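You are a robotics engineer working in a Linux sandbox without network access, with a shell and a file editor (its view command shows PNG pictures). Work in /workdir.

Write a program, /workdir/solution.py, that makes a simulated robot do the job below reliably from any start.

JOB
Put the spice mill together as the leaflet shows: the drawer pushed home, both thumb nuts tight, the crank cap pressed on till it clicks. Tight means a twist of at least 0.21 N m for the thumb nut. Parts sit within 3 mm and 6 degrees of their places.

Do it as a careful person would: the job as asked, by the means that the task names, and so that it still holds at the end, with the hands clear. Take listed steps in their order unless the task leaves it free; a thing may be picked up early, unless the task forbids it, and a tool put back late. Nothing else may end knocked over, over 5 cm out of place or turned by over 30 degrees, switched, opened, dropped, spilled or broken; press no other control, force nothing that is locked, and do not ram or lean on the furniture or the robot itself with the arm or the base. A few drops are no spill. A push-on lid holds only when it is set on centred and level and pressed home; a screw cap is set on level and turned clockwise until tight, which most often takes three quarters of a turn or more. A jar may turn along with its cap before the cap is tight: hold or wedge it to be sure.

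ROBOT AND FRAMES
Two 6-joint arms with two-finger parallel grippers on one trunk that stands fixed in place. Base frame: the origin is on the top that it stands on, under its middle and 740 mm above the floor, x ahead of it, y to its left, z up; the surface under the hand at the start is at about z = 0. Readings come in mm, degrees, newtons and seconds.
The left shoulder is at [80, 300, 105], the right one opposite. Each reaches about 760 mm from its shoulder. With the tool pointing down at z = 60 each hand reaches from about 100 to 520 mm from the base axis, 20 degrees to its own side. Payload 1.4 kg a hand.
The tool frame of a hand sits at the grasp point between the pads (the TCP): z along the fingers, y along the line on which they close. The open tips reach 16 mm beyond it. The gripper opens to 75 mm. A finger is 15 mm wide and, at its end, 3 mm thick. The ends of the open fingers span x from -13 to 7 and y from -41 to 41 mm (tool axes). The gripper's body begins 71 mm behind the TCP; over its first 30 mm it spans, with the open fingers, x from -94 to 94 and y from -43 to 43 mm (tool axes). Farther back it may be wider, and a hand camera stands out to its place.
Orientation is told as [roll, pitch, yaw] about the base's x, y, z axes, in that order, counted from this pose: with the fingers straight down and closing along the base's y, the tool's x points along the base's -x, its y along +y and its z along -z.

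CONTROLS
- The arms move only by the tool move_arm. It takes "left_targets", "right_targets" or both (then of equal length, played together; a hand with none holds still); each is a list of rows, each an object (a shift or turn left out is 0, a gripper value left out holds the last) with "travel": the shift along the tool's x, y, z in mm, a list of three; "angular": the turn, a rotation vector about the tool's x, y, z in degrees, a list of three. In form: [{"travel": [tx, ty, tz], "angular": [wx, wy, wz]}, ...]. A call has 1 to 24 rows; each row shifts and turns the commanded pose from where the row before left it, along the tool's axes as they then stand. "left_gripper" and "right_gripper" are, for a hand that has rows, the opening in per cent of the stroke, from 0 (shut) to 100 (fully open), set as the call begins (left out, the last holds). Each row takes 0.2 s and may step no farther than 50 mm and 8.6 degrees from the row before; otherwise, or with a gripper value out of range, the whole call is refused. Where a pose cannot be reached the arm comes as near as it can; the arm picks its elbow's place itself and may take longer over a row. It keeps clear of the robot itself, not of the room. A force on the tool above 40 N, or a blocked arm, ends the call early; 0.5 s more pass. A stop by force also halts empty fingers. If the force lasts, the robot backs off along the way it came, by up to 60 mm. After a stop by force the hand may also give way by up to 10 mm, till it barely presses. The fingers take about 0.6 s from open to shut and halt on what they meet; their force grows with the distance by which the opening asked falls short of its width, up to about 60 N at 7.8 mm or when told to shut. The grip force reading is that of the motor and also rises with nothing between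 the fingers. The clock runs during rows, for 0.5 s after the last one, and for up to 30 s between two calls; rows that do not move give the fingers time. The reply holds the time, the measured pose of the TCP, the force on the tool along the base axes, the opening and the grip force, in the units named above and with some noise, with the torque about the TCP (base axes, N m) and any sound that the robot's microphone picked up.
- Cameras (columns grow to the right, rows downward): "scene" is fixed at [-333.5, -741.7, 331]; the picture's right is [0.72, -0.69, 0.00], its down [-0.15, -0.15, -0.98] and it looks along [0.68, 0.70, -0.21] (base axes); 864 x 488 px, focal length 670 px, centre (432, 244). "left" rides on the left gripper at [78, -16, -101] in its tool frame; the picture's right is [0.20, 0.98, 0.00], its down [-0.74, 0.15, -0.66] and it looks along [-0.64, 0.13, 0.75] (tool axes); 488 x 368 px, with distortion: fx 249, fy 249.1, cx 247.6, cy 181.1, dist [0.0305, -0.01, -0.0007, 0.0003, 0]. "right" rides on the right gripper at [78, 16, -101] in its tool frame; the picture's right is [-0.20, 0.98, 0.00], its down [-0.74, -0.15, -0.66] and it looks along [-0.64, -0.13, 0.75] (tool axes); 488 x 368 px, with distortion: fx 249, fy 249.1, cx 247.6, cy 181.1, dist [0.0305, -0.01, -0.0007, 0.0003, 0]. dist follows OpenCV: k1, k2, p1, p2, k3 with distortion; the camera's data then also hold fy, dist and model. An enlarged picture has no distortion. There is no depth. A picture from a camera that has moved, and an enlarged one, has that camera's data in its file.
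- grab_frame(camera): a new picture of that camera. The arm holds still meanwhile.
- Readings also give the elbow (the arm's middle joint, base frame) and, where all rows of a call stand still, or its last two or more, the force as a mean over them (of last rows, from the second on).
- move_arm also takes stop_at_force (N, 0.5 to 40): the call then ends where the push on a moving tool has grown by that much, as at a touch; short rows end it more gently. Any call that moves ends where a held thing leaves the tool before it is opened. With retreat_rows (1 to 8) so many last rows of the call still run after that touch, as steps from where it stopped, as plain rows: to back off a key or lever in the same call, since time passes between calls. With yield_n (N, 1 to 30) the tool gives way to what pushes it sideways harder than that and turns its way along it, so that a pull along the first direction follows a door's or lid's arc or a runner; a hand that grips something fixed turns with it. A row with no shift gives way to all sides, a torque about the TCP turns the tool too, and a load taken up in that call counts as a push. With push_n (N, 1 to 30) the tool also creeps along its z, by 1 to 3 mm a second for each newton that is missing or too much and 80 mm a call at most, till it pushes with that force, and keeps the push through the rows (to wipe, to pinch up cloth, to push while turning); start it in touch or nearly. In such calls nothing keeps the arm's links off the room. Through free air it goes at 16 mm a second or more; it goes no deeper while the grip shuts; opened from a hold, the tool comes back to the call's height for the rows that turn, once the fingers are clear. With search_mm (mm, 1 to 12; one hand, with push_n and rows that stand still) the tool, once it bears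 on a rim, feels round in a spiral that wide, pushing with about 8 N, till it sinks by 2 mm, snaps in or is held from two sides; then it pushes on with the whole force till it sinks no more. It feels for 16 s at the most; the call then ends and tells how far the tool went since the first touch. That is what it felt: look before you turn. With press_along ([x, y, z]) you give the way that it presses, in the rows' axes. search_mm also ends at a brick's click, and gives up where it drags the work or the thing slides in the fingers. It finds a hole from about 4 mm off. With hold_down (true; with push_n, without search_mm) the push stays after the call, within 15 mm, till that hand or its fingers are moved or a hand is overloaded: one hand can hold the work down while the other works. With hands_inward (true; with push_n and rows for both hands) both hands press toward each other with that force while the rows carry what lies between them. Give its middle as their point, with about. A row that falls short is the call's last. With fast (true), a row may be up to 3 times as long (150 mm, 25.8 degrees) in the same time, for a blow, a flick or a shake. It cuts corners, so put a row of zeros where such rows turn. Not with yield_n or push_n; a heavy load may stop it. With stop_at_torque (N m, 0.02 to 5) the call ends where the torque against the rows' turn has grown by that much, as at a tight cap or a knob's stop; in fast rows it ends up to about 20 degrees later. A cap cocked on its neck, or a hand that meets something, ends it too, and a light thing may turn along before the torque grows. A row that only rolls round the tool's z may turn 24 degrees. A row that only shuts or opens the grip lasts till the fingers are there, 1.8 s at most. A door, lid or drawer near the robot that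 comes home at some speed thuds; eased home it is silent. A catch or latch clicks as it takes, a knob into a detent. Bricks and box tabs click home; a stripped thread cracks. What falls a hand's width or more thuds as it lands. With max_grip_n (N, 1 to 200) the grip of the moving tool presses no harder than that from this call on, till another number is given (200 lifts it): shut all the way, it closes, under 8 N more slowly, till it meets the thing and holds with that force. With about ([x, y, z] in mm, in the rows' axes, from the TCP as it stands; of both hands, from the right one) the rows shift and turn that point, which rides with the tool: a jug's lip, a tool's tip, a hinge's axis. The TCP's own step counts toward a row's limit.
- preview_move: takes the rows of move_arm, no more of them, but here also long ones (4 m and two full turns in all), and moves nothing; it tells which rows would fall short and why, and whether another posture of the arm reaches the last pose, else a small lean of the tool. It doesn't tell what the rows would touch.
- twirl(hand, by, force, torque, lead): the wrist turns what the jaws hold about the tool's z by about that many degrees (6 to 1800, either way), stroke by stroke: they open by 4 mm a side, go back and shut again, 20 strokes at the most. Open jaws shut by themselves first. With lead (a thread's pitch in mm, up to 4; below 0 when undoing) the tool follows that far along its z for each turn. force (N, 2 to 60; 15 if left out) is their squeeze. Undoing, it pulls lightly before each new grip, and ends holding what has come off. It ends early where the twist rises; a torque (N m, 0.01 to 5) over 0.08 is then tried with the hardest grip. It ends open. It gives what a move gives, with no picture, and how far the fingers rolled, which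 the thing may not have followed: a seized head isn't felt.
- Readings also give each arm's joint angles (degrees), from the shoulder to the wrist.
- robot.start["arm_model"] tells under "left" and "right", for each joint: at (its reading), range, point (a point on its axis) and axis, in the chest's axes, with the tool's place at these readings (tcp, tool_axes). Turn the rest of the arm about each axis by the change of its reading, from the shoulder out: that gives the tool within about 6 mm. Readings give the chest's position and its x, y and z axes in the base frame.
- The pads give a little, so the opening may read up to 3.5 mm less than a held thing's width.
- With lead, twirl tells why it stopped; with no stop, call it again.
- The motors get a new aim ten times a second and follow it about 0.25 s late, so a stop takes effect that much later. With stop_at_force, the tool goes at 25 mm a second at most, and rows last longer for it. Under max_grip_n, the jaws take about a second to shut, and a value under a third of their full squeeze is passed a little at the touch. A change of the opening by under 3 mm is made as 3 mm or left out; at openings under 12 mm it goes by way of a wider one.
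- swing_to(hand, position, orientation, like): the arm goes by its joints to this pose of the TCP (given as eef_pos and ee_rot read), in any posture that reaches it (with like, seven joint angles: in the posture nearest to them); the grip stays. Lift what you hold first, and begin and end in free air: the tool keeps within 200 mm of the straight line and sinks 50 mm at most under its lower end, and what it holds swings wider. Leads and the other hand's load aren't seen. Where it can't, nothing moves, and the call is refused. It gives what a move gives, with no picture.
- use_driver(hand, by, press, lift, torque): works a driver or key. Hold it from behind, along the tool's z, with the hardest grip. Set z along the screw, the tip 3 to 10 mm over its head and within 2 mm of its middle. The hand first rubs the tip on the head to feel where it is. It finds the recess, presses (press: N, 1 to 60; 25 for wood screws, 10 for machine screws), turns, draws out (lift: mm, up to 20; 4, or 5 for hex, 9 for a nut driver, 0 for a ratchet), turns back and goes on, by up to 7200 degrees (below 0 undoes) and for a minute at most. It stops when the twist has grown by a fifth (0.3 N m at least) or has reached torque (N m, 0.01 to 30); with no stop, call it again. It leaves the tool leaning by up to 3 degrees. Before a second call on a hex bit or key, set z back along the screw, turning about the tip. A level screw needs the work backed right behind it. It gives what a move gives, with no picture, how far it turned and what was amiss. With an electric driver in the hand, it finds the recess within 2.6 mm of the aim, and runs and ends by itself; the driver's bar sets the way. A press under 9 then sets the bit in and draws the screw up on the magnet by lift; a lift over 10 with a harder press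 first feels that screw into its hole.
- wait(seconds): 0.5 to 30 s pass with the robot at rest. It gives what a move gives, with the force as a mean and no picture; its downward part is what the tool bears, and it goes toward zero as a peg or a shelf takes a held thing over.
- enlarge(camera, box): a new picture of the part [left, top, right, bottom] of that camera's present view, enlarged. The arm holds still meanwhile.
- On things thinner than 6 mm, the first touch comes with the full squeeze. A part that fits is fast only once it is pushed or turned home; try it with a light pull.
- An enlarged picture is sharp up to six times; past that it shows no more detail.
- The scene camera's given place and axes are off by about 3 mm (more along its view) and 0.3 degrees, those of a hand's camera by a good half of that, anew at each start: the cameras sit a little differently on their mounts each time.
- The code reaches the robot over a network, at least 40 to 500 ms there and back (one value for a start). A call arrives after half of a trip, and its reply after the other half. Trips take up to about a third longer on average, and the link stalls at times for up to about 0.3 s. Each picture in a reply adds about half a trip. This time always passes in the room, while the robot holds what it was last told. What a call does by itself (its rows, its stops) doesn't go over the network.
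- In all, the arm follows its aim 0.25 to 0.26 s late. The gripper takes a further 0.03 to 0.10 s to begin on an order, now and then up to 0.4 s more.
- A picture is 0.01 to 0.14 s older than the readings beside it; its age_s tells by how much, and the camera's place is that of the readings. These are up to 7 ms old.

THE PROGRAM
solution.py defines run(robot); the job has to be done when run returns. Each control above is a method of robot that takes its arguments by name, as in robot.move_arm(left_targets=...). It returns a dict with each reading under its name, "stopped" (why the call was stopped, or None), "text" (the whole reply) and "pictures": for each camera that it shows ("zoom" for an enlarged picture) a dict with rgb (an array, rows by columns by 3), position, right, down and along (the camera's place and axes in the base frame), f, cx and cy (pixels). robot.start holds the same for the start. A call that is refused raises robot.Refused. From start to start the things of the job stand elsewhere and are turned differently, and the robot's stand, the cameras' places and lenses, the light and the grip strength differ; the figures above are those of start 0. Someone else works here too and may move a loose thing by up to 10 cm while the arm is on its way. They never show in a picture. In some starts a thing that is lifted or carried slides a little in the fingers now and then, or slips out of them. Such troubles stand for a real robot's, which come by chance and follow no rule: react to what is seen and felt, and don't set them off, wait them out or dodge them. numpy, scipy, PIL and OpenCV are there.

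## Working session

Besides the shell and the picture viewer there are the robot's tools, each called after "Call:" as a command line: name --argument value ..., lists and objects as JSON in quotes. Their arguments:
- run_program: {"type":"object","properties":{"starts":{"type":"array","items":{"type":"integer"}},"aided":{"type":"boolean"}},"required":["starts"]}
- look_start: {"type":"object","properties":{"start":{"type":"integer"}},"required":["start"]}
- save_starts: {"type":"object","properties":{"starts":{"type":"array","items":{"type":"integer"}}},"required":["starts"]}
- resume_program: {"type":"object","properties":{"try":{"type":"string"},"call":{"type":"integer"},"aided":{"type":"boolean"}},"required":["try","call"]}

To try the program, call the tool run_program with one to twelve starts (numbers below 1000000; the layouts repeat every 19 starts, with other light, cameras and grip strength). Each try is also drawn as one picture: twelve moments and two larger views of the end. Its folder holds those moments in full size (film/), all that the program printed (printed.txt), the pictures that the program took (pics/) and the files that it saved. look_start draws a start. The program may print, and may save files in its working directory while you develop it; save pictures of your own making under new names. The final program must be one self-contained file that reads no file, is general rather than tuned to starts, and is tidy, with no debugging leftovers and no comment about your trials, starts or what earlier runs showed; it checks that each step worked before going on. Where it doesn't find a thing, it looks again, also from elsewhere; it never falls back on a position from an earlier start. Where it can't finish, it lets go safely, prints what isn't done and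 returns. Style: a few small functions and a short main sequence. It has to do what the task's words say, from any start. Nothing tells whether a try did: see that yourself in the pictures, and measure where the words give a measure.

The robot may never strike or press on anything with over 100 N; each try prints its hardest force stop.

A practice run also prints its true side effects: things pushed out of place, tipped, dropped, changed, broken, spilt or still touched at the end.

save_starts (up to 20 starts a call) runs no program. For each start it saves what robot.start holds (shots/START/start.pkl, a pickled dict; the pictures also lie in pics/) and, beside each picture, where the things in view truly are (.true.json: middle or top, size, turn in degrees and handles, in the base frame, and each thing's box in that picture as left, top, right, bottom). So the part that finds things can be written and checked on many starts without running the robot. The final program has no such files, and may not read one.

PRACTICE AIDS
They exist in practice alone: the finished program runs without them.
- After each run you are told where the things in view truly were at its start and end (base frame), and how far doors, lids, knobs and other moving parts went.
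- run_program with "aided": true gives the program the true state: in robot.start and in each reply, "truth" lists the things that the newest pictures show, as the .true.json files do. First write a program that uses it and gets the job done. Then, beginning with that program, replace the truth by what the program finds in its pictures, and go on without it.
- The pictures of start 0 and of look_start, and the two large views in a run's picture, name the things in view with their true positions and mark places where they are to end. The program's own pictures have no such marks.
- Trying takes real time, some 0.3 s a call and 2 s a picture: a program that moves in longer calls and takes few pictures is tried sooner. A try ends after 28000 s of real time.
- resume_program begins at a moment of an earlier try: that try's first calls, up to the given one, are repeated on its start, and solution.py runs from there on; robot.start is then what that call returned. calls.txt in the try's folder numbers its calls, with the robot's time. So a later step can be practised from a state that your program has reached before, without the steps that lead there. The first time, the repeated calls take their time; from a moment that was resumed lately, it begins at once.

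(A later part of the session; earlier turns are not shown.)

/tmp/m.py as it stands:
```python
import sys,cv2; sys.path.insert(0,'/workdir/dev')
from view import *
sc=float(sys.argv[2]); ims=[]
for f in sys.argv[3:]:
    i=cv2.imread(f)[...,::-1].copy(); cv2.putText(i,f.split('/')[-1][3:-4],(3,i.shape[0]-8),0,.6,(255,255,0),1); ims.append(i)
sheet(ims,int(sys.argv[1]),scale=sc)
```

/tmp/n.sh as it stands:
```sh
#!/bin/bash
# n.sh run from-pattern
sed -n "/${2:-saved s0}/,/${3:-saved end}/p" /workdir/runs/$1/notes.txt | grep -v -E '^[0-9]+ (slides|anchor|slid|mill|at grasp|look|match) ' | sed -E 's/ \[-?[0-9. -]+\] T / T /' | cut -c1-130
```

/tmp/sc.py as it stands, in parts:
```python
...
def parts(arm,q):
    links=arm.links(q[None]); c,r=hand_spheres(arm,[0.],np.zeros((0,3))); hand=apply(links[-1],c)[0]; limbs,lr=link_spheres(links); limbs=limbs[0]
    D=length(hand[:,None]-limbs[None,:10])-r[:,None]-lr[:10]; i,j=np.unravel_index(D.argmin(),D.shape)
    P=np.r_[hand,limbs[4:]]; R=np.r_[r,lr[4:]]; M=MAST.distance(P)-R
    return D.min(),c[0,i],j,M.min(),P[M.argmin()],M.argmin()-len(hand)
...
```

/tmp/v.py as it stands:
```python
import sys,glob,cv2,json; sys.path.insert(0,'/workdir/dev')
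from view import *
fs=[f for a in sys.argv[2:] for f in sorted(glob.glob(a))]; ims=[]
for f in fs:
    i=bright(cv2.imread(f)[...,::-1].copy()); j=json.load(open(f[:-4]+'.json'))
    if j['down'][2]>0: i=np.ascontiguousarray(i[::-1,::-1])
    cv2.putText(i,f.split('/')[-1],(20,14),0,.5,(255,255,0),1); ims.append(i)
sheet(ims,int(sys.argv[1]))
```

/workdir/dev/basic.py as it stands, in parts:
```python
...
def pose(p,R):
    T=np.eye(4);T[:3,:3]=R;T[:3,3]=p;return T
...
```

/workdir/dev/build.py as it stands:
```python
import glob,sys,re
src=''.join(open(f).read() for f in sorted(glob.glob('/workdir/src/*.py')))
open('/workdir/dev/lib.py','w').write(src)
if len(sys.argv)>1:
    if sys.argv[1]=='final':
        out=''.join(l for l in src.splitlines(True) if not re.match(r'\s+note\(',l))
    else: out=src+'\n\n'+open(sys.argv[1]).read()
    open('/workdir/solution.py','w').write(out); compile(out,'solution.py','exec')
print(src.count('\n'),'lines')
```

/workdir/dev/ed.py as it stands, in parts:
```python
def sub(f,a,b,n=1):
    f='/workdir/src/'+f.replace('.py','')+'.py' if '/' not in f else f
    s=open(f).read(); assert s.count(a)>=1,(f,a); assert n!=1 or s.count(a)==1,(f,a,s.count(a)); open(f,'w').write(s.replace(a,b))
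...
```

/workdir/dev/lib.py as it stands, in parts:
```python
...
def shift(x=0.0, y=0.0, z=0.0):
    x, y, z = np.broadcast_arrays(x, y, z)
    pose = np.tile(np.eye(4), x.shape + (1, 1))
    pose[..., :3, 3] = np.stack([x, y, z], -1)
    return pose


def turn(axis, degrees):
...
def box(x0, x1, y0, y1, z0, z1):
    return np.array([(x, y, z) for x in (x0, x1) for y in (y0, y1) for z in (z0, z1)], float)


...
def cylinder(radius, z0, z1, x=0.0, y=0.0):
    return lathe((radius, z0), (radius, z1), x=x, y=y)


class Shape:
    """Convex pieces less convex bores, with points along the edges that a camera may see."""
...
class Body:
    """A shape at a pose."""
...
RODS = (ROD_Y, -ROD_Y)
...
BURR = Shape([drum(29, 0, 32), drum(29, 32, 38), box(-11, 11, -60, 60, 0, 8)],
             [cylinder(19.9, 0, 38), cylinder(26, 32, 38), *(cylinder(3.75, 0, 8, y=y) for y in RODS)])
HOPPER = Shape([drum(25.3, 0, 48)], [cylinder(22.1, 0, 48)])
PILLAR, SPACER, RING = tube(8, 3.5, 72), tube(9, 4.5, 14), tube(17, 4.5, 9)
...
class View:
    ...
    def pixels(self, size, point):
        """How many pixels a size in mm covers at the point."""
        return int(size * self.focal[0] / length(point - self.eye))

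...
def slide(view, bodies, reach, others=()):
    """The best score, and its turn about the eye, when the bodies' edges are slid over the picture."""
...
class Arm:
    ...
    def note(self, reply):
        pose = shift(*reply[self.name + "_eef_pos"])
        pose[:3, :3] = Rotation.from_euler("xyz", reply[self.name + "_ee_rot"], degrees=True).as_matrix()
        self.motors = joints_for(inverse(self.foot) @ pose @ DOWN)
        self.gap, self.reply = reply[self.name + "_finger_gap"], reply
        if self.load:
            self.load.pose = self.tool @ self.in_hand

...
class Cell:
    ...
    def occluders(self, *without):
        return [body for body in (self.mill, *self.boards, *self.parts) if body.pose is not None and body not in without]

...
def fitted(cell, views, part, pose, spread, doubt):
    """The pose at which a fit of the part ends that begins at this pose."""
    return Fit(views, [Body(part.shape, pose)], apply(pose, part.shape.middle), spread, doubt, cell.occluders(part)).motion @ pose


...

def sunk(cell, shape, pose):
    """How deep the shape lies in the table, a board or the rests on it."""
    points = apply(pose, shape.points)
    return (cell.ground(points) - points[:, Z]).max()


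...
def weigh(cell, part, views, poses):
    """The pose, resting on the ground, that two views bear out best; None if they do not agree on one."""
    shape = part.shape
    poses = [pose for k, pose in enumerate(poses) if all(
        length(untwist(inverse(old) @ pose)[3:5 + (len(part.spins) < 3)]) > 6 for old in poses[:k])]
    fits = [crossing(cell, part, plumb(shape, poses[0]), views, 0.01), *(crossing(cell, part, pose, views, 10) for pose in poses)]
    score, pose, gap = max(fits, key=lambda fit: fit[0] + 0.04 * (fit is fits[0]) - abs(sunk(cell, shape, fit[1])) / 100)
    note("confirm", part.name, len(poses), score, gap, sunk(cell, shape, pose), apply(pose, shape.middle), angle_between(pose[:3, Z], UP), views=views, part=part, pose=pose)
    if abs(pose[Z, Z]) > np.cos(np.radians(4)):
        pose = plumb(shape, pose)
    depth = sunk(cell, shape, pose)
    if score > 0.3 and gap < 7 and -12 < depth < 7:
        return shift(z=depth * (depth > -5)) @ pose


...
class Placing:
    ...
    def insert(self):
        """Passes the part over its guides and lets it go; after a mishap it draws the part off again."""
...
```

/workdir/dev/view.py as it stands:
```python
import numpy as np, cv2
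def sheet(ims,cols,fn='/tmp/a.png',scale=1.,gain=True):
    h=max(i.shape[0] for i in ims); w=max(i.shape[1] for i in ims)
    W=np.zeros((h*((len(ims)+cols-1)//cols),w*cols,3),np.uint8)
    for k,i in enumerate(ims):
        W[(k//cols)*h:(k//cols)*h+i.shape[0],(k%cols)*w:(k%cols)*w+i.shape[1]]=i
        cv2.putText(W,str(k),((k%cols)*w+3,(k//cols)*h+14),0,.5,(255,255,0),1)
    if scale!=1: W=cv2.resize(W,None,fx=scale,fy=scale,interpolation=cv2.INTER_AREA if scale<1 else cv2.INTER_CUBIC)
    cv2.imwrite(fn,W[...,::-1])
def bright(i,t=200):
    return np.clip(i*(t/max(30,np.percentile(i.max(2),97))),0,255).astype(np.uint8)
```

```bash
cd /workdir; grep -n -i "burr" runs/056_start28/notes.txt | head -40; ls runs/056_start28 | head -30; cat dev/h.py
```

```text
20:99 match burr 3.56 0.46 4 1.00 1.02 [465.8 156.8 30.9] 0.99
28:112 confirm burr 5 0.41 1.28 0.79 [466.8 157.5 30.2] 0.00
183:356 pick burr right 17.38 [ 0.6 0.6 -0.6] -0.81
184:364 fit burr 1 [49.9] [-1.1 0.6 -1.6 -1.2 0.6 -0.3] T [ 0  0 -2] 1/0
185:366 fit burr 5 [41.3] [ 0.3 -0.  0.6 0.3 0. -0.1] T [ 0  0 -1] 1/0
188:371 fit burr 8 [46.] [ 0.2 0.6 1.  0.2 0.2 -0.4] T [ 2 -1  1] 1/0
190:374 fit burr 1 [48.1] [ 0.3 0.2 -0.3 0.2 -0.1 1. ] T [1 0 0] 0/1
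198:383 fit burr 7 [48.6 42.1 45.5] [-0.1 0.  0.1 0.2 -0.4 1.1] T [1 0 1] 1/1
209:393 result burr [ 0. 43.7] [ 0.2 0.8 0.7 -0.1 -0.6 0.7] T [ 0 -1  1] 1/0
210:393 TRUE burr [0 2 0] t0 y19 mill [371.0, -190.0] -90.0
228:421 guide burr 0.45 [ 0.1 -0.  0. -0. -0.1 0.6]
calls.txt
film
film.png
fit0075_board_board.jpg
fit0078_board_board.jpg
fit0081_board_board.jpg
fit0084_board_board.jpg
fit0087_board_board.jpg
fit0089_board_board.jpg
fit0094_board_board.jpg
fit0095_hopper_match.jpg
fit0096_drawer_match.jpg
fit0097_drawer_match.jpg
fit0098_bush_match.jpg
fit0099_burr_match.jpg
fit0100_shaft_match.jpg
fit0101_shaft_match.jpg
fit0102_shaft_match.jpg
fit0103_shaft_match.jpg
fit0104_shaft_match.jpg
fit0107_hopper_confirm.jpg
fit0110_drawer_confirm.jpg
fit0112_burr_confirm.jpg
fit0115_shaft_confirm.jpg
fit0119_bush_match.jpg
fit0122_bush_confirm.jpg
fit0125_board_board.jpg
fit0126_nut_match.jpg
fit0127_crank_match.jpg
fit0128_bridge_match.jpg
"practice harness"
import sys,time,types,pickle,os,glob,json
import numpy as np, cv2
import dbg, truth
class H:
    def __init__(s,G,robot):
        s.G=G; s.L=types.SimpleNamespace(**G); s.robot=dbg.Spy(robot); s.n=0; s.S=dbg.startno(); s.t0=time.time(); s.log=open('notes.txt','w'); s.base=0; s.quiet=()
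        G['note']=s.note; A=G['Arm']; play=A.play; jl=open('joints.txt','w')
        def logged(a,path,*x,**k):
            d=np.sign(np.diff([a.joints,*path],axis=0)[-1].round(1)); play(a,path,*x,**k)
            print(s.base+s.robot.calls,a.name[0],a.load and a.load.name,''.join('-0+'[int(v)+1] for v in d),(a.goal-a.joints).round(2),a.reply[a.name+'_force'],a.reply[a.name+'_ft_torque'],file=jl,flush=True)
        A.play=logged
        send,reset=A.send,A.reset_aim; rl=open('resets.txt','w')
        def sent(a,aims,*x,**k):
            a.__dict__.setdefault('hist',[]).extend(np.array(aims)); send(a,aims,*x,**k)
        def reset2(a):
            q=a.motors.copy(); h=np.array(a.__dict__.pop('hist',[a.aim])); t=time.time()
            try: reset(a)
            except Exception as e: print('REFUSED',e,file=rl); raise
            P=s.L.frames(h)[-1][:,:3,3]
            print(s.base+s.robot.calls,a.name[0],round(abs(a.motors-q).max(),2),(a.motors-q).round(1),len(h),'lee',s.L.leeway(h).min().round(1),h.min(0).round(),h.max(0).round(),P.min(0).round(),P.max(0).round(),round(time.time()-t,1),file=rl,flush=True)
        A.send,A.reset_aim=sent,reset2
    def note(s,*a,views=None,part=None,fit=None,others=(),pose=None):
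        f=lambda x:(f'{x:.2f}' if isinstance(x,(float,np.floating)) else np.array2string(np.asarray(x,float),precision=1,suppress_small=True,separator=' ').replace('  ',' ') if isinstance(x,(np.ndarray,list,tuple)) else str(x))
        t=f'{s.base+s.robot.calls} '+' '.join(map(f,a))
        if a[0] in('fit','result') and getattr(s,'cell',None): t+=' T '+s.off(part,fit.motion@part.pose if pose is None else pose)
        if views is not None:
            L=s.L; b=L.Body(part.shape,fit.motion@part.pose if pose is None else pose)
            dbg.sheet([dbg.up(v,dbg.overlay(L,v,[b],others=others,col=(0,255,255))) for v in views],len(views),f'fit{s.base+s.robot.calls:04d}_{getattr(part,"name","board")}_{a[0]}.jpg')
        print(t,file=s.log,flush=True)
    def save(s,cell,tag):
        st=dict(calls=s.base+s.robot.calls,mill=cell.mill.pose,boards=[b.pose for b in cell.boards],unseen=cell.unseen.pose,
          parts=[{k:v for k,v in vars(p).items() if k in('pose','placed','whereabouts','mishaps')} for p in cell.parts],
          arms=[{**{k:v for k,v in vars(a).items() if k not in('robot','load','reply','partner')},'load':cell.parts.index(a.load) if a.load else None} for a in cell.arms])
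        pickle.dump(st,open(f'state_{tag}.pkl','wb')); s.note('== saved',tag,f'cpu {time.process_time():.0f} real {time.time()-s.t0:.0f} clock',cell.arms[0].reply.get('clock'))
    def load(s,path):
        st=pickle.load(open(path,'rb')); L=s.L; s.base=st['calls']
        s.robot.start=dict(s.robot.start,pictures={n:a['lens'] for n,a in zip(('left','right'),st['arms'])})
        cell=L.Cell(s.robot); cell.mill.pose=cell.backdrop.pose=st['mill']; cell.unseen.pose=st['unseen']
        for b,p in zip(cell.boards,st['boards']): b.pose=p
        for p,d in zip(cell.parts,st['parts']): vars(p).update({k.replace('haunt','whereabouts'):v for k,v in d.items() if k!='seat'})
        for a,d in zip(cell.arms,st['arms']):
            vars(a).update(d); a.commanded=d.get('commanded',L.frames(a.aim)[-1]); a.load=None if d['load'] is None else cell.parts[d['load']]
        return cell
    def true(s,name):
        return [(np.round(t['centre'],1).tolist(),t['yaw'],t['tilt']) for t in s.robot.truth if name in t['name']]
    def truth_survey(s,cell):
        L=s.L; W=dbg.to_mine(L,cell)
        for arm,sg in zip(cell.arms,(1,-1)):
            for x in (220,450):
                try: cell.look_from(arm,np.array([x,cell.mill.pose[1,3]+sg*300,10.]),(200,380),lambda w:w[:,2]); arm.picture()
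                except L.Trouble: pass
            cell.park(arm)
        pickle.dump(s.robot.truth,open(f'/workdir/dev/truth_{s.S%19}.pkl','wb'))
        truth.seed(L,cell,s.robot.truth,W); cell.unseen.pose=None
        s.note('missing',*[p.name for p in cell.parts if p.pose is None],'tilted',*[p.name for p in cell.parts if p.pose is not None and 5<p.t['tilt']<170])
    def compare(s,cell):
        L=s.L; T=s.robot.truth; Wi=L.inverse(dbg.to_mine(L,cell)); out=[]
        pickle.dump(T,open('truth.pkl','wb'))
        for b,n in zip(cell.boards,('burr board','parts board')):
            t=[t for t in T if n in t['name']]
            out.append('board -' if b.pose is None or not t else f"board {np.round((Wi@b.pose)[:2,3]-t[0]['centre'][:2]).astype(int)}")
        for p in cell.parts:
            ts=[t for t in T if truth.NAMES.get(t['name'])==p.name]
            if p.pose is None or not ts: out.append(f'{p.name} MISSING'); continue
            m=L.apply(Wi,p.middle); t=min(ts,key=lambda t:L.length(m-t['centre'])); e=m-t['centre']; tilt=L.angle_between(p.pose[:3,2],L.UP)
            dt=min(abs(tilt-t['tilt']),abs(180-tilt-t['tilt']) if p.name in L.REVERSIBLE else 999)
            out.append(f"{p.name} {np.round(e).astype(int)}"+(f" tilt {tilt:.0f}/{t['tilt']}" if dt>2 else ''))
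        print(f'calls {s.robot.calls} cpu {time.process_time():.0f} real {time.time()-s.t0:.0f}',' | '.join(out),flush=True)
    def errors(s,cell,parts):
        L=s.L; T=s.robot.truth; m=[t for t in T if t['name']=='mill body']
        if not m: return 'no truth'
        m=m[0]; M=L.shift(*m['centre'][:2])@L.turn(L.Z,m['yaw']+90)@L.shift(16.5); out=[]
        for p in parts:
            ts=[t for t in T if truth.NAMES.get(t['name'])==p.name]
            if not ts: continue
            want=L.apply(p.seat,p.shape.middle); t=min(ts,key=lambda t:L.length(L.apply(L.inverse(M),t['centre'])-want))
            e=L.apply(L.inverse(M),t['centre'])-want
            out.append(f"{p.name} {np.round(e).astype(int)} t{t['tilt']}"+(f" y{t['yaw']-m['yaw']:.0f}" if len(p.spins)<3 else ''))
        return ' | '.join(out)+f" mill {m['centre'][:2]} {m['yaw']}"
    def off(s,p,pose):
        L=s.L; ts=[t for t in s.robot.truth if truth.NAMES.get(t['name'])==p.name]
        if not ts: return ''
        m=L.apply(L.inverse(dbg.to_mine(L,s.cell))@pose,p.shape.middle); t=min(ts,key=lambda t:L.length(m-t['centre']))
        return f"{np.round(m-t['centre']).astype(int)} {L.angle_between(pose[:3,2],L.UP):.0f}/{t['tilt']}"
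```

```bash
cd /workdir/runs/056_start28; python3 /tmp/m.py 2 0.7 fit0099_burr_match.jpg fit0112_burr_confirm.jpg fit0364_burr_fit.jpg fit0374_burr_fit.jpg fit0383_burr_fit.jpg fit0393_burr_result.jpg; ls pics | wc -l; ls pics | sed -n 1,12p; cat /workdir/dev/dbg.py
```

```text
480
000_left.json
000_left.png
000_right.json
000_right.png
000_scene.json
000_scene.png
014_left.json
014_left.png
021_right.json
021_right.png
028_zoom.json
028_zoom.png
import numpy as np, cv2, pickle, time
from view import *
np.set_printoptions(precision=2,suppress=True,linewidth=170)
def overlay(L,view,bodies,scale=1,others=(),col=(255,0,255),im=None):
    if im is None:
        im=bright(view.rgb); im=cv2.resize(im,None,fx=scale,fy=scale,interpolation=cv2.INTER_CUBIC)
    for b in bodies:
        i=view.edges(b.shape,b.pose,[o for o in list(bodies)+list(others) if o is not b])
        if len(i):
            for u in (view.project(L.apply(b.pose,b.shape.points[i]))+.5)*scale-.5: 
                x,y=int(round(u[0])),int(round(u[1]))
                if 0<=x<im.shape[1] and 0<=y<im.shape[0]: im[y,x]=col
    return im
def up(view,im):
    return np.ascontiguousarray(im[::-1,::-1]) if view.pose[2,1]>0 else im
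def label(im,t):
    im=np.ascontiguousarray(im); cv2.putText(im,t,(3,im.shape[0]-6),0,.45,(255,255,0),1); return im
MILLXY={s:((337.5 if s<2 else 387.5),y) for s,y in enumerate([10,110,110,-40,10,110,10,10,-190,-190,-190,60,60,-90,-40,110,110,10,110])}
def startno():
    import os
    return int(os.getcwd().split('start')[-1].split('_')[0])
class Spy:
    "forwards calls, keeps the newest truth"
    def __init__(s,robot): s.r=robot; s.start=robot.start; s.Refused=robot.Refused; s.truth=[]; s.calls=0; s.texts=open('texts.txt','w'); s.take(robot.start)
    def take(s,rep):
        new=[t for t in rep.get('truth',[]) if 'size' in t]
        for t in new:
            same=[o for o in s.truth if o['name']==t['name']]
            two=t['name'] in('thumb nut','black pillar')
            if same and (not two or len(same)==2 or min(np.linalg.norm(np.subtract(o['centre'],t['centre'])) for o in same)<5):
                s.truth.remove(min(same,key=lambda o:np.linalg.norm(np.subtract(o['centre'],t['centre']))))
            s.truth.append(t)
    def __getattr__(s,n):
        f=getattr(s.r,n)
        def g(**k):
            r=f(**k); s.calls+=1; s.take(r); s.texts.write(f'{s.calls} {n} '+str({a:b for a,b in k.items() if 'targets' not in a})+' '+r['text'].replace('\n',' | ')+'\n'); s.texts.flush(); return r
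        return g
def to_mine(L,cell):
    x,y=MILLXY[startno()%19]
    return cell.mill.pose@L.inverse(L.shift(x,y))
```

View /tmp/a.png

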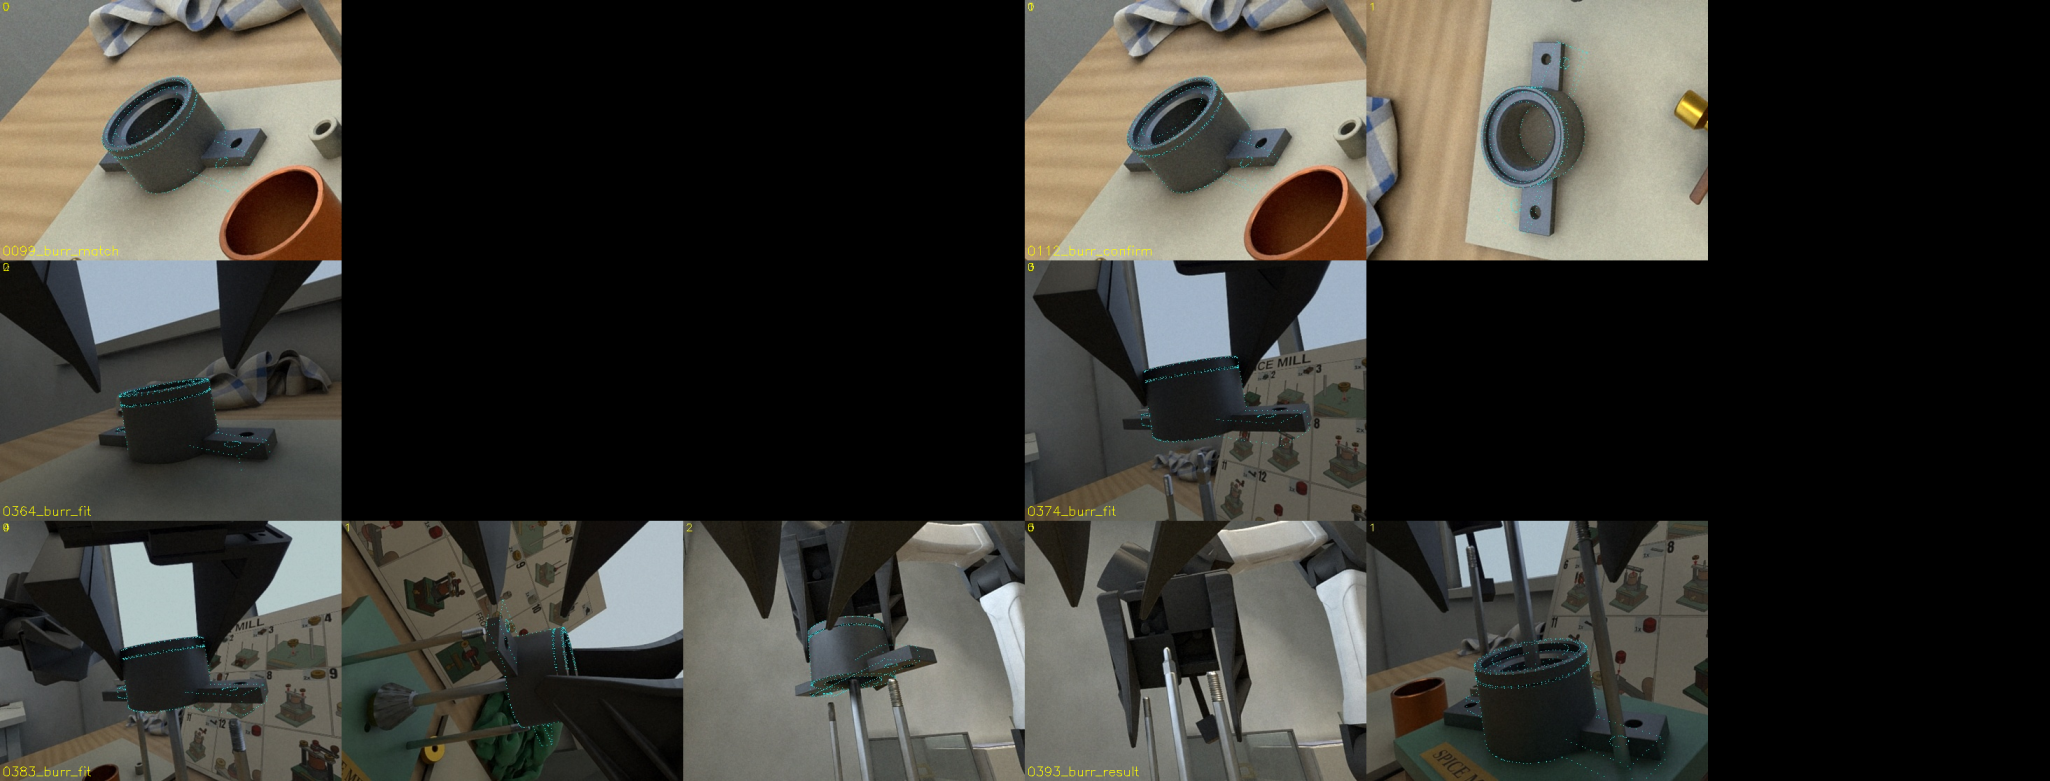

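```bash
cd /workdir; /tmp/n.sh 056_start28 "saved s0" "saved s1" | head -70; echo; /tmp/n.sh 056_start26 "saved s0" "saved s1" | grep -E "result|TROUBLE|TRUE|seated"; grep -h -E "result drawer|TRUE drawer" runs/05[2-5]*/notes.txt | cut -c1-140
```

```text
174 == saved s0 cpu 78 real 414 clock 178.00
174 pick drawer left 16.09 [ 0.4 0.4 -0.9] -0.09
181 fit drawer 1 [59.5] T [ 1 -2  0] 1/0
183 fit drawer 1 [49.7] T [ 1 -2  0] 1/0
186 gripped 16.80 17.40 44.50 [-0.5 0.2 -0.6 0.  0.1 0.1]
188 fit drawer 1 [54.6] T [ 0 -2  0] 1/0
188 place -1.13 36
193 fit drawer 1 [56.7] T [ 1  0 -1] 1/1
193 place -0.41 36
201 fit drawer 1 [55.4 62.3 50.7] T [0 0 1] 0/1
201 miss [-6.5 -0.4 0.2] [0. 0.] [-0.4 -0.1 0.1]
204 lined [-2.2 -0.7 0.3]
205 hop 0 87 [5.8 0.1 0.5] [-0.9 1.3 -1.3]
206 seated [-30.8  0.2  3.5] [-1.1 2.5 -1.2]
210 result drawer [53.2 52.1] T [1 0 0] 1/0
210 pick drawer right 15.24 [ 0.7 -0.3 -0.6] -0.64
219 fit drawer 1 [69.3] T [0 3 1] 0/0
222 fit drawer 1 [60.8] T [0 3 1] 0/0
225 gripped 16.80 17.40 45.30 [ 0.3 0.1 -0.6 0.1 -0.  0.3]
230 result drawer [ 0. 67.8] T [-1  1  1] 0/0
230 pick drawer right 15.11 [ 0.8 -0.3 -0.5] -0.70
234 fit drawer 1 [64.9] T [0 2 1] 0/0
237 fit drawer 1 [62.4] T [1 2 0] 0/0
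240 gripped 16.80 17.40 46.80 [-0. -0.3 0.4 0.2 -0.1 0. ]
245 result drawer [ 0. 66.7] T [-1  1  1] 0/0
245 pick drawer right 15.10 [ 0.8 -0.3 -0.5] -0.70
249 fit drawer 1 [65.] T [-1  2  1] 0/0
252 fit drawer 1 [61.2] T [-1  2  1] 0/0
257 gripped 16.80 17.40 47.20 [ 1.3 -0.3 -0.3 0.1 0.2 -0.3]
262 result drawer [ 0. 67.9] T [-2  1  1] 0/0
262 pick drawer right 15.10 [ 0.8 -0.3 -0.5] -0.70
266 fit drawer 1 [66.1] T [-2  1  1] 0/0
269 fit drawer 1 [64.8] T [-1  1  1] 0/0
272 gripped 16.80 17.40 46.30 [-0. -0.1 -0.5 -0. -0.2 -0. ]
277 result drawer [ 0. 63.9] T [-2  1  1] 0/0
277 TROUBLE drawer the drawer does not go home 
287 result drawer [56.1 61.5] T [1 0 0] 0/0
287 TRUE drawer [-1  0 -1] t0 y0 mill [371.0, -190.0] -90.0
287 == saved s1 cpu 93 real 667 clock 560.20

229 seated [-21.5  1.8  1.2] [-1.9 2.3 -1. ]
233 result drawer [53. 50.6] T [1 1 0] 0/0
251 result drawer [68.2 0. ] T [-1  0  1] 0/0
266 result drawer [59.8 0. ] T [-1  0  1] 0/0
281 result drawer [57.9 0. ] T [-2  0  1] 0/0
295 result drawer [59. 0.] T [-2 -1  1] 0/0
295 TROUBLE drawer the drawer does not go home 
303 result drawer [50.8 70.2] T [1 0 0] 0/0
303 TRUE drawer [-1  0 -1] t0 y0 mill [371.0, 10.0] -90.0
161 result drawer [56.9 69.2] [-9.7 -1.9 -0.7 -0.5 -0.2 1.7] T [1 0 0] 1/0
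177 result drawer [55.2 0. ] [-2.1 -1.5 -0.2 0.4 0.5 0.9] T [0 0 0] 1/0
191 result drawer [59.4 0. ] [-2.1 -0.7 -0.3 0.2 1.1 0.3] T [-1 -1  0] 1/0
206 result drawer [ 0. 58.3] [ 0.3 -0.5 -0.6 0.1 -0.4 0.4] T [1 0 0] 0/0
206 TRUE drawer [-1  0 -1] t0 y0 mill [321.0, 10.0] -90.0
160 result drawer [50.1 59.6] [-0.9 -0.3 -0.1 -0.  0.4 -0.2] T [1 0 1] 0/0
160 TRUE drawer [-2  0 -1] t0 y0 mill [371.0, 60.0] -90.0
172 result drawer [67.1 63.7] [-18.9 -0.9 -0.6  0.2  0.2  1. ] T [1 0 0] 0/0
188 result drawer [50.1 0. ] [-1.7 -0.4 0.6 0.  0.4 0. ] T [-1  0  1] 0/0
205 result drawer [ 0. 57.9] [-0.2 0.8 0.2 -0.1 -0.5 -0.1] T [0 0 1] 0/0
205 TRUE drawer [-1  1 -1] t0 y0 mill [321.0, 10.0] -90.0
157 result drawer [58.4 68. ] [-0.2 0.3 -0.5 -0.2 0.3 0.2] T [ 1 -1  0] 0/0
157 TRUE drawer [-1  1 -1] t0 y0 mill [321.0, 110.0] -90.0
199 result drawer [48.6 63.3] [-0.9 -0.5 -0.2 0.1 0.4 0.4] T [1 0 0] 0/0
199 TRUE drawer [-2  0 -1] t0 y1 mill [371.0, 110.0] -90.0
211 result drawer [69.5 65.2] [-0.6 0.1 -0.1 0.1 -0.3 0.7] T [1 0 1] 0/0
211 TRUE drawer [-2  0 -1] t0 y1 mill [371.0, 110.0] -90.0
```

```bash
cd /workdir; /tmp/n.sh 056_start21 "saved s6" "saved s7" | head -90
```

```text
380 == saved s6 cpu 145 real 972 clock 720.60
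380 pick pillar right 24.81 [ 0.8 0.3 -0.6] -0.81
387 fit pillar 1 [62.5] T [6 1 0] 0/0
389 fit pillar 1 [63.9] T [6 1 0] 0/0
391 gripped 14.60 16.00 52.10 [-0.7 -0.3 0.4 -0.1 -0.4 -0.2]
393 fit pillar 1 [50.6] T [ 6 -1  0] 1/0
393 place 6.78 0
396 fit pillar 1 [64.4] T [ 2 -1  0] 0/0
396 place 6.79 0
401 fit pillar 1 [67.4 78.5] T [ 1 -1 -1] 1/0
401 miss [-1.1 2.8 3.1] [0. 0.] [-0. -1.1 0.5]
402 lined [0.3 0.5 4.5]
403 hop 0 95 [ 1.9 0. -2.9] [0. 1. 2.9]
404 seated [ 6. 16.3 78.8] [ -8.1 -10.5 16.4]
405 TROUBLE pillar the pillar has gone astray 
417 fit pillar 1 [48.3] T [ 1 -4  3] 85/104
417 place 6.78 0
423 fit pillar 1 [57.1] T [ 2 -5  1] 0/31
423 place 6.78 0
429 fit pillar 7 [64.6 20.3] T [-1 -7  2] 1/31
429 miss [ 0.3 -1.2 2.9] [0. 0.] [ 0.3 0.6 -0.6]
431 lined [ 0.7 0. -0.6]
432 hop 0 95 [ 1.2 0.6 -3.5] [ 0.7 -0.8 2.3]
433 seated [ 0.5 -3.3 65.3] [-11.3 -21.3 20.2]
434 TROUBLE pillar the pillar has gone astray 
446 fit pillar 1 [55.5] T [-2 -4  3] 21/44
446 place 6.76 0
451 fit pillar 1 [61.6] T [ 0 -4  2] 0/28
451 place 6.76 0
456 fit pillar 1 [65.7 42.6] T [-2 -4  2] 0/28
456 miss [-1.5 1.1 3.3] [0. 0.] [0.3 0.1 0.2]
459 lined [ 0.2 -0.6 1. ]
460 hop 0 95 [ 0.1 -0.6 -7.7] [1.7 1.2 0.9]
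461 seated [ 4.6 24.2 55.3] [-1.9 -3.1 12.1]
462 TROUBLE pillar the pillar has gone astray 
474 fit pillar 1 [65.4] T [-5 -2  4] 24/50
474 place 6.76 0
479 fit pillar 1 [61.8] T [-2 -4  2] 0/29
479 place 6.76 0
484 fit pillar 7 [62.8 25.7] T [-3 -2  0] 0/29
484 miss [-1.4 4.  1.8] [0. 0.] [0.3 0.2 1. ]
487 lined [-0.2 0.5 1.4]
488 hop 0 95 [ 0.1 0.7 -7.2] [2.7 1.3 1.6]
489 seated [-0.6 1.7 69.8] [ -6.9 -14.8 17.5]
490 TROUBLE pillar the pillar has gone astray 
502 fit pillar 1 [59.] T [-8 -1  0] 56/72
502 place 6.77 0
507 fit pillar 1 [58.2] T [-4 -1  1] 0/29
507 place 6.77 0
512 fit pillar 7 [63.5 28.5] T [-5 -1  1] 0/29
512 miss [-0.9 0.9 3.6] [0. 0.] [-0.2 -0.2 0.1]
515 lined [ 0.8 -0.1 3.8]
516 hop 0 95 [-0.5 2. -6.4] [2.2 1.8 0.8]
517 seated [-2.5 -4.5 55.2] [ -8.8 -17.9 17.5]
518 TROUBLE pillar the pillar has gone astray 
530 fit pillar 6 [58.1] T [-10   5  -1] 63/66
530 place 6.77 0
535 fit pillar 8 [46.8] T [-6  5  0] 1/5
535 place 6.77 0
540 fit pillar 7 [40.2 32.8] T [-7  2  0] 1/4
540 miss [-1. -3.5 7. ] [0. 0.] [-0.6 0.1 -0.3]
545 lined [0.7 0.4 3.6]
546 hop 0 95 [ 0.8 1.7 -2. ] [-0.9 0.4 0.4]
547 hop 1 95 [ 1.3 1.3 -2.2] [1.5 0.7 1.1]
548 hop 2 95 [-0.3 1.1 -1.6] [0. 0.4 1.6]
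549 hop 3 95 [ 2.6 0.5 -3.1] [-0.9 -0.1 1.6]
550 seated [ 2.4 1.8 18.7] [-3.7 -6.1 3.6]
554 result pillar [64.9 70.9] T [-7  0  0] 0/0
554 TRUE pillar [-1  0  0] t0 mill [375.0, 107.0] -86.0
554 == saved s7 cpu 173 real 1627 clock 1030.00
```

```bash
cd /workdir/runs/056_start21; python3 /tmp/m.py 2 0.9 fit0401_*.jpg fit0423_*.jpg fit0429_*.jpg fit0451_* fit0456_*.jpg fit0484_*.jpg; cd /workdir; python3 - <<'E'
import re,glob,collections,numpy as np
st=collections.defaultdict(list)
for f in glob.glob('runs/0[45]*/notes.txt'):
    part=None; last=None
    for l in open(f):
        w=l.split()
        if len(w)>2 and w[1]=='fit': part=w[2]
        if len(w)>2 and w[1]=='hop':
            v=[float(x) for x in re.findall(r'-?\d+\.?\d*',l.split('[')[1])]; last=(w[3],v[2] if part!='drawer' else -v[0])
        if len(w)>2 and w[1]=='seated' and last:
            v=[float(x) for x in re.findall(r'-?\d+\.?\d*',l.split('[')[1])]
            st[part].append((last[1],round(v[2] if part!='drawer' else -v[0]))); last=None
for p,v in st.items(): print(p,' '.join(f'{a:.1f}>{b}' for a,b in sorted(v)))
E
```

```text
drawer -9.3>39 -6.9>20 -6.8>18 -6.7>-1 -6.4>-1 -6.3>-2 -6.3>34 -6.1>0 -5.8>1 -5.8>11 -5.8>31 -5.5>-1 -5.4>-1 -5.4>22 -5.3>33 -5.1>-1 -5.0>20
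bush -7.1>0 -7.0>0 -5.8>0 -5.7>-1 -5.7>0 -5.6>0 -5.5>0 -5.4>0 -5.2>0 -5.1>-1 -5.1>0 -4.8>1 -4.6>0 -4.3>0 -4.1>0 -3.8>0 -3.0>0 -2.6>0
shaft -6.8>0 -6.1>0 -5.9>0 -5.6>0 -5.4>0 -5.4>0 -5.3>0 -4.9>0 -4.6>0 -4.6>0 -4.4>3 -3.8>0 -3.6>0 -3.5>0 -3.2>0 -3.1>0 -3.0>0 -2.9>10
burr -9.0>22 -9.0>25 -8.8>57 -8.3>20 -7.8>24 -7.5>21 -7.5>22 -7.1>22 -6.9>18 -6.6>21 -6.0>8 -5.8>21 -5.7>22 -5.6>0 -3.9>26 -3.7>0
hopper -6.2>0 -6.1>0 -5.9>0 -5.7>0 -5.6>0 -5.2>0 -5.1>1 -4.8>0 -4.7>-1 -4.7>1 -2.7>0
pillar -10.1>-1 -8.6>0 -8.5>0 -7.7>55 -7.2>70 -7.1>0 -7.0>-1 -7.0>2 -6.4>-1 -6.4>55 -6.2>1 -6.1>4 -5.8>0 -5.7>0 -5.6>-1 -5.4>1 -4.8>-1 -4.5>-2 -4.4>4 -4.3>-1 -4.3>5 -3.5>65 -3.1>19 -2.9>-1 -2.9>79 -2.8>-1 -2.6>-1 -2.6>0 -2.6>3 -2.6>5
bridge -8.7>1 -7.8>2 -7.8>4 -7.6>2 -7.3>2 -7.0>1 -7.0>1 -6.5>1 -5.5>8 -4.8>1 -4.2>0 -2.5>9
nut -9.3>5 -8.6>6 -8.3>6 -8.2>6 -7.9>5 -7.4>6 -7.2>6 -6.9>6 -6.8>6 -6.5>6 -6.4>6 -5.8>6 -5.6>6 -4.8>6 -3.8>6 -3.5>6 -2.9>5 -2.9>11 -2.9>12 -2.8>11 -2.7>5 -2.7>11 -2.7>12 -2.5>12
spacer -7.4>0 -7.2>0 -6.6>0 -6.6>0 -6.3>0 -5.9>0 -5.9>0 -4.9>0 -4.6>-1 -4.4>-1
ring -11.3>0 -8.3>-1 -8.0>-1 -7.8>0 -6.7>0 -6.3>-1 -5.6>0 -5.6>1 -5.3>-1 -5.0>0
crank -6.5>-1 -6.4>0 -6.1>-1 -5.6>0 -5.5>0 -5.4>-1 -5.4>0 -4.3>0 -4.0>2
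cap -6.2>2 -6.2>3 -5.5>2 -5.5>2 -5.5>2 -5.4>2 -5.2>2 -5.2>2 -3.5>4
```

View /tmp/a.png

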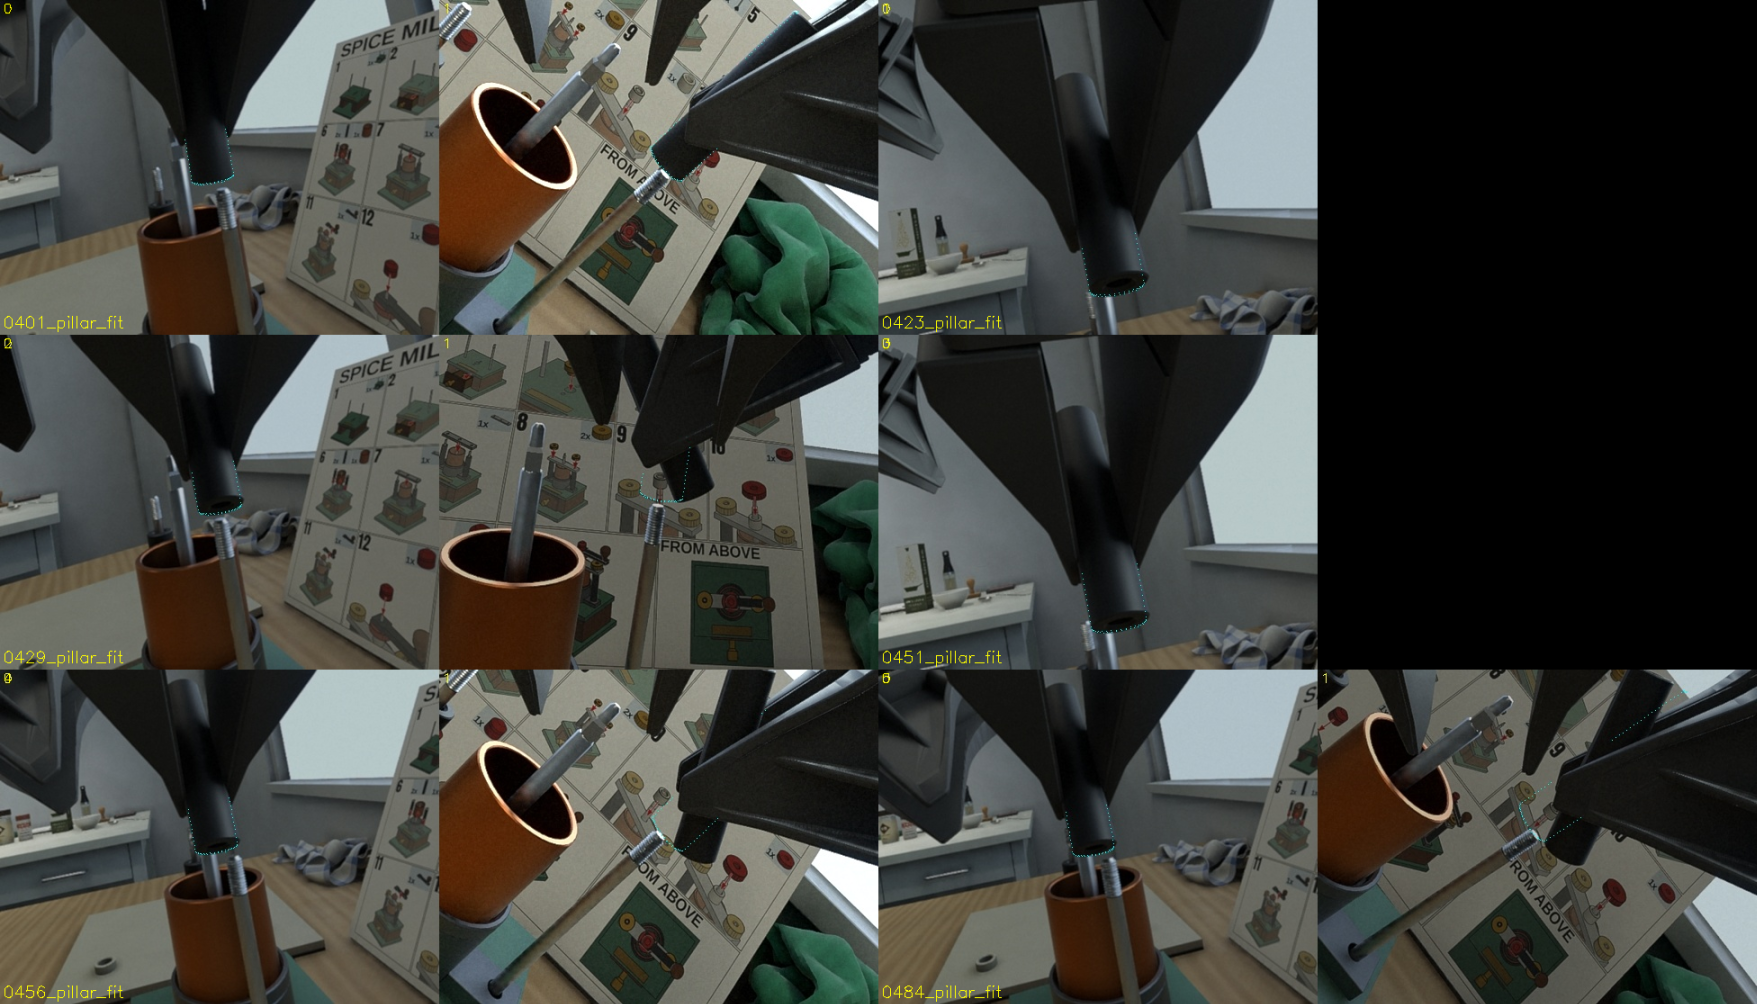

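```bash
cd /workdir; cat dev/ed.py; cat > /tmp/e1.py <<'E'
import sys; sys.path.insert(0,'/workdir/dev')
from ed import *
sub('20_models','''HOPPER = Shape(''','''EARS = Shape([box(-11, 11, 27, 60, 0, 8), box(-11, 11, -60, -27, 0, 8)], [cylinder(3.75, 0, 8, y=y) for y in RODS])
BURR_DRUM = Shape([cylinder(29, 0, 38)], step=99)
HOPPER = Shape(''')
sub('65_survey','''def sunk(cell, shape, pose):''','''def ear_yaw(cell, views, part, pose, farthest):
    """How far a burr is turned from this pose, going by its ears, which count for little in a fit; 0 for other parts."""
    if part.shape is not BURR:
        return 0.0
    yaws, scores = np.arange(-farthest, farthest, 1.5), 0
    for view in views:
        centred = fitted(cell, [view], part, pose, (2, 0.01), 1.5)
        others, reach = [*cell.occluders(part), Body(BURR_DRUM, centred)], view.pixels(0.8, pose[:3, 3]) + 1
        scores += np.array([slide(view, [Body(EARS, centred @ turn(Z, yaw))], reach, others)[0] for yaw in yaws])
    note("ears", yaws[scores.argmax()], scores.max(), scores[len(yaws) // 2], np.sort(scores[abs(yaws - yaws[scores.argmax()]) > 7])[-1])
    return yaws[(scores + 0.04 * (abs(yaws) < 4)).argmax()]


def sunk(cell, shape, pose):''')
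sub('65_survey','''        return shift(z=depth * (depth > -5)) @ pose
''','''        return shift(z=depth * (depth > -5)) @ pose @ turn(Z, ear_yaw(cell, views, part, pose, 90))
''')
E
python3 /tmp/e1.py; python3 dev/build.py; cat dev/why.py | head -30; cat runs/056_start28/pics/099_zoom.json; ls runs/056_start28/pics | grep -E "^(099|11[0-2]|36[0-9]|37[0-9]|38[0-9]|39[0-3])_.*png" | tr '\n' ' '
```

```text
def sub(f,a,b,n=1):
    f='/workdir/src/'+f.replace('.py','')+'.py' if '/' not in f else f
    s=open(f).read(); assert s.count(a)>=1,(f,a); assert n!=1 or s.count(a)==1,(f,a,s.count(a)); open(f,'w').write(s.replace(a,b))
def between(f,a,b,new):
    "replaces from a up to (not including) b; b=None: to the end"
    f='/workdir/src/'+f.replace('.py','')+'.py' if '/' not in f else f
    s=open(f).read(); assert s.count(a)==1,(f,a,s.count(a)); i=s.index(a); j=len(s) if b is None else s.index(b,i+1); open(f,'w').write(s[:i]+new+s[j:])
2027 lines
import sys,time,pickle; sys.path.insert(0,'/workdir/dev')
from lib import *; import lib as L, truth, dbg
np.set_printoptions(linewidth=200)
def offline(S,state=None):
    class R: start=pickle.load(open(f'/workdir/shots/{S%19}/start.pkl','rb'))
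    cell=Cell(R); cell.unseen.pose=None
    if state is None:
        cell.mill.pose=cell.backdrop.pose=shift(*dbg.MILLXY[S%19]); truth.seed(L,cell,truth.shots(S%19))
        for a in cell.arms: a.aim=a.goal=a.motors=a.rest; a.gap=0
    else:
        st=pickle.load(open(state,'rb')); cell.mill.pose=cell.backdrop.pose=st['mill']
        for b,p in zip(cell.boards,st['boards']): b.pose=p
        for p,d in zip(cell.parts,st['parts']): p.pose,p.placed=d['pose'],d['placed']
        for a,d in zip(cell.arms,st['arms']): vars(a).update(d); a.load=None if d['load'] is None else cell.parts[d['load']]
    return cell
def nm(b):
    if b is None: return 'self'
    return getattr(b,'name',None) or ([k for k,v in vars(L).items() if v is b.shape]+['otherarm'])[0]
def explain(arm,st,bodies):
    alive=np.all([leeway(arm.solve(t))>2 for t,_ in st],0); print(' ',arm.name,'ik',[int((leeway(arm.solve(t))>2).sum()) for t,_ in st],alive.sum(),'of',len(alive))
    for k,(t,g) in enumerate(st):
        bad={}
        for b in [None]+bodies:
            r=clearance(arm,arm.solve(t[alive]),g[alive],[b] if b else [])
            if (r<=0).sum()>bad.get('self',0): bad[nm(b)]=int((r<=0).sum())
        alive[alive]=clearance(arm,arm.solve(t[alive]),g[alive],bodies)>0
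        print('    ',k,bad,alive.sum())
    return alive
def why_place(cell,arm,p,sel=slice(None),drop=0):
    way=[combine(pose,p.spins,p.grasps[sel]) for pose in way_in(cell,p,drop)]; w=np.tile(p.widths[sel],len(p.spins))
111_left.png 367_zoom.png 368_zoom.png 376_zoom.png 379_zoom.png 386_zoom.png 389_zoom.png 393_zoom.png cat: runs/056_start28/pics/099_zoom.json: No such file or directory
```

```bash
cd /workdir; ls runs/056_start28/pics | grep png | awk -F_ '($1>95&&$1<120)||($1>360&&$1<402)' | tr '\n' ' '; cat runs/056_start28/pics/111_left.json; sed -n '95,118p;362,400p' runs/056_start28/calls.txt | grep -v move_arm | cut -c1-120
```

```text
097_left.png 100_left.png 104_left.png 107_left.png 111_left.png 113_left.png 119_right.png 367_zoom.png 368_zoom.png 376_zoom.png 379_zoom.png 386_zoom.png 389_zoom.png 393_zoom.png 394_zoom.png {"position": [433.5, 136.2, 315.6], "right": [-0.9538, -0.277, -0.1169], "down": [-0.2996, 0.843, 0.4469], "along": [-0.0253, 0.4612, -0.887], "f": 249.0, "cx": 247.6, "cy": 181.1, "fy": 249.1, "dist": [0.0305, -0.01, -0.0007, 0.0003, 0], "model": "radial", "age_s": 0.032}95 186.1 s enlarge
96 190.6 s enlarge
97 191.8 s enlarge
98 193.3 s enlarge
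99 195.4 s enlarge
100 201.6 s enlarge
101 202.7 s enlarge
102 204.0 s enlarge
103 205.0 s enlarge
104 205.9 s enlarge
106 212.7 s swing_to
107 213.1 s enlarge
109 218.5 s swing_to
110 218.9 s enlarge
112 222.9 s enlarge
114 229.9 s swing_to
115 230.3 s enlarge
117 237.2 s swing_to
118 237.6 s grab_frame
362 724.4 s swing_to
364 726.3 s enlarge
366 729.2 s enlarge
371 736.6 s enlarge
373 744.4 s swing_to
374 744.8 s enlarge
376 751.8 s swing_to
379 755.9 s enlarge
380 756.5 s enlarge
382 763.4 s swing_to
383 763.8 s enlarge
392 784.1 s enlarge
393 784.7 s enlarge
396 795.9 s swing_to
399 804.3 s swing_to
```

```bash
cd /workdir/runs/056_start28; ls pics | grep png | wc -l; python3 /tmp/v.py 4 pics/367_zoom.png pics/368_zoom.png pics/376_zoom.png pics/379_zoom.png pics/386_zoom.png pics/389_zoom.png pics/393_zoom.png pics/394_zoom.png
```

```text
240
```

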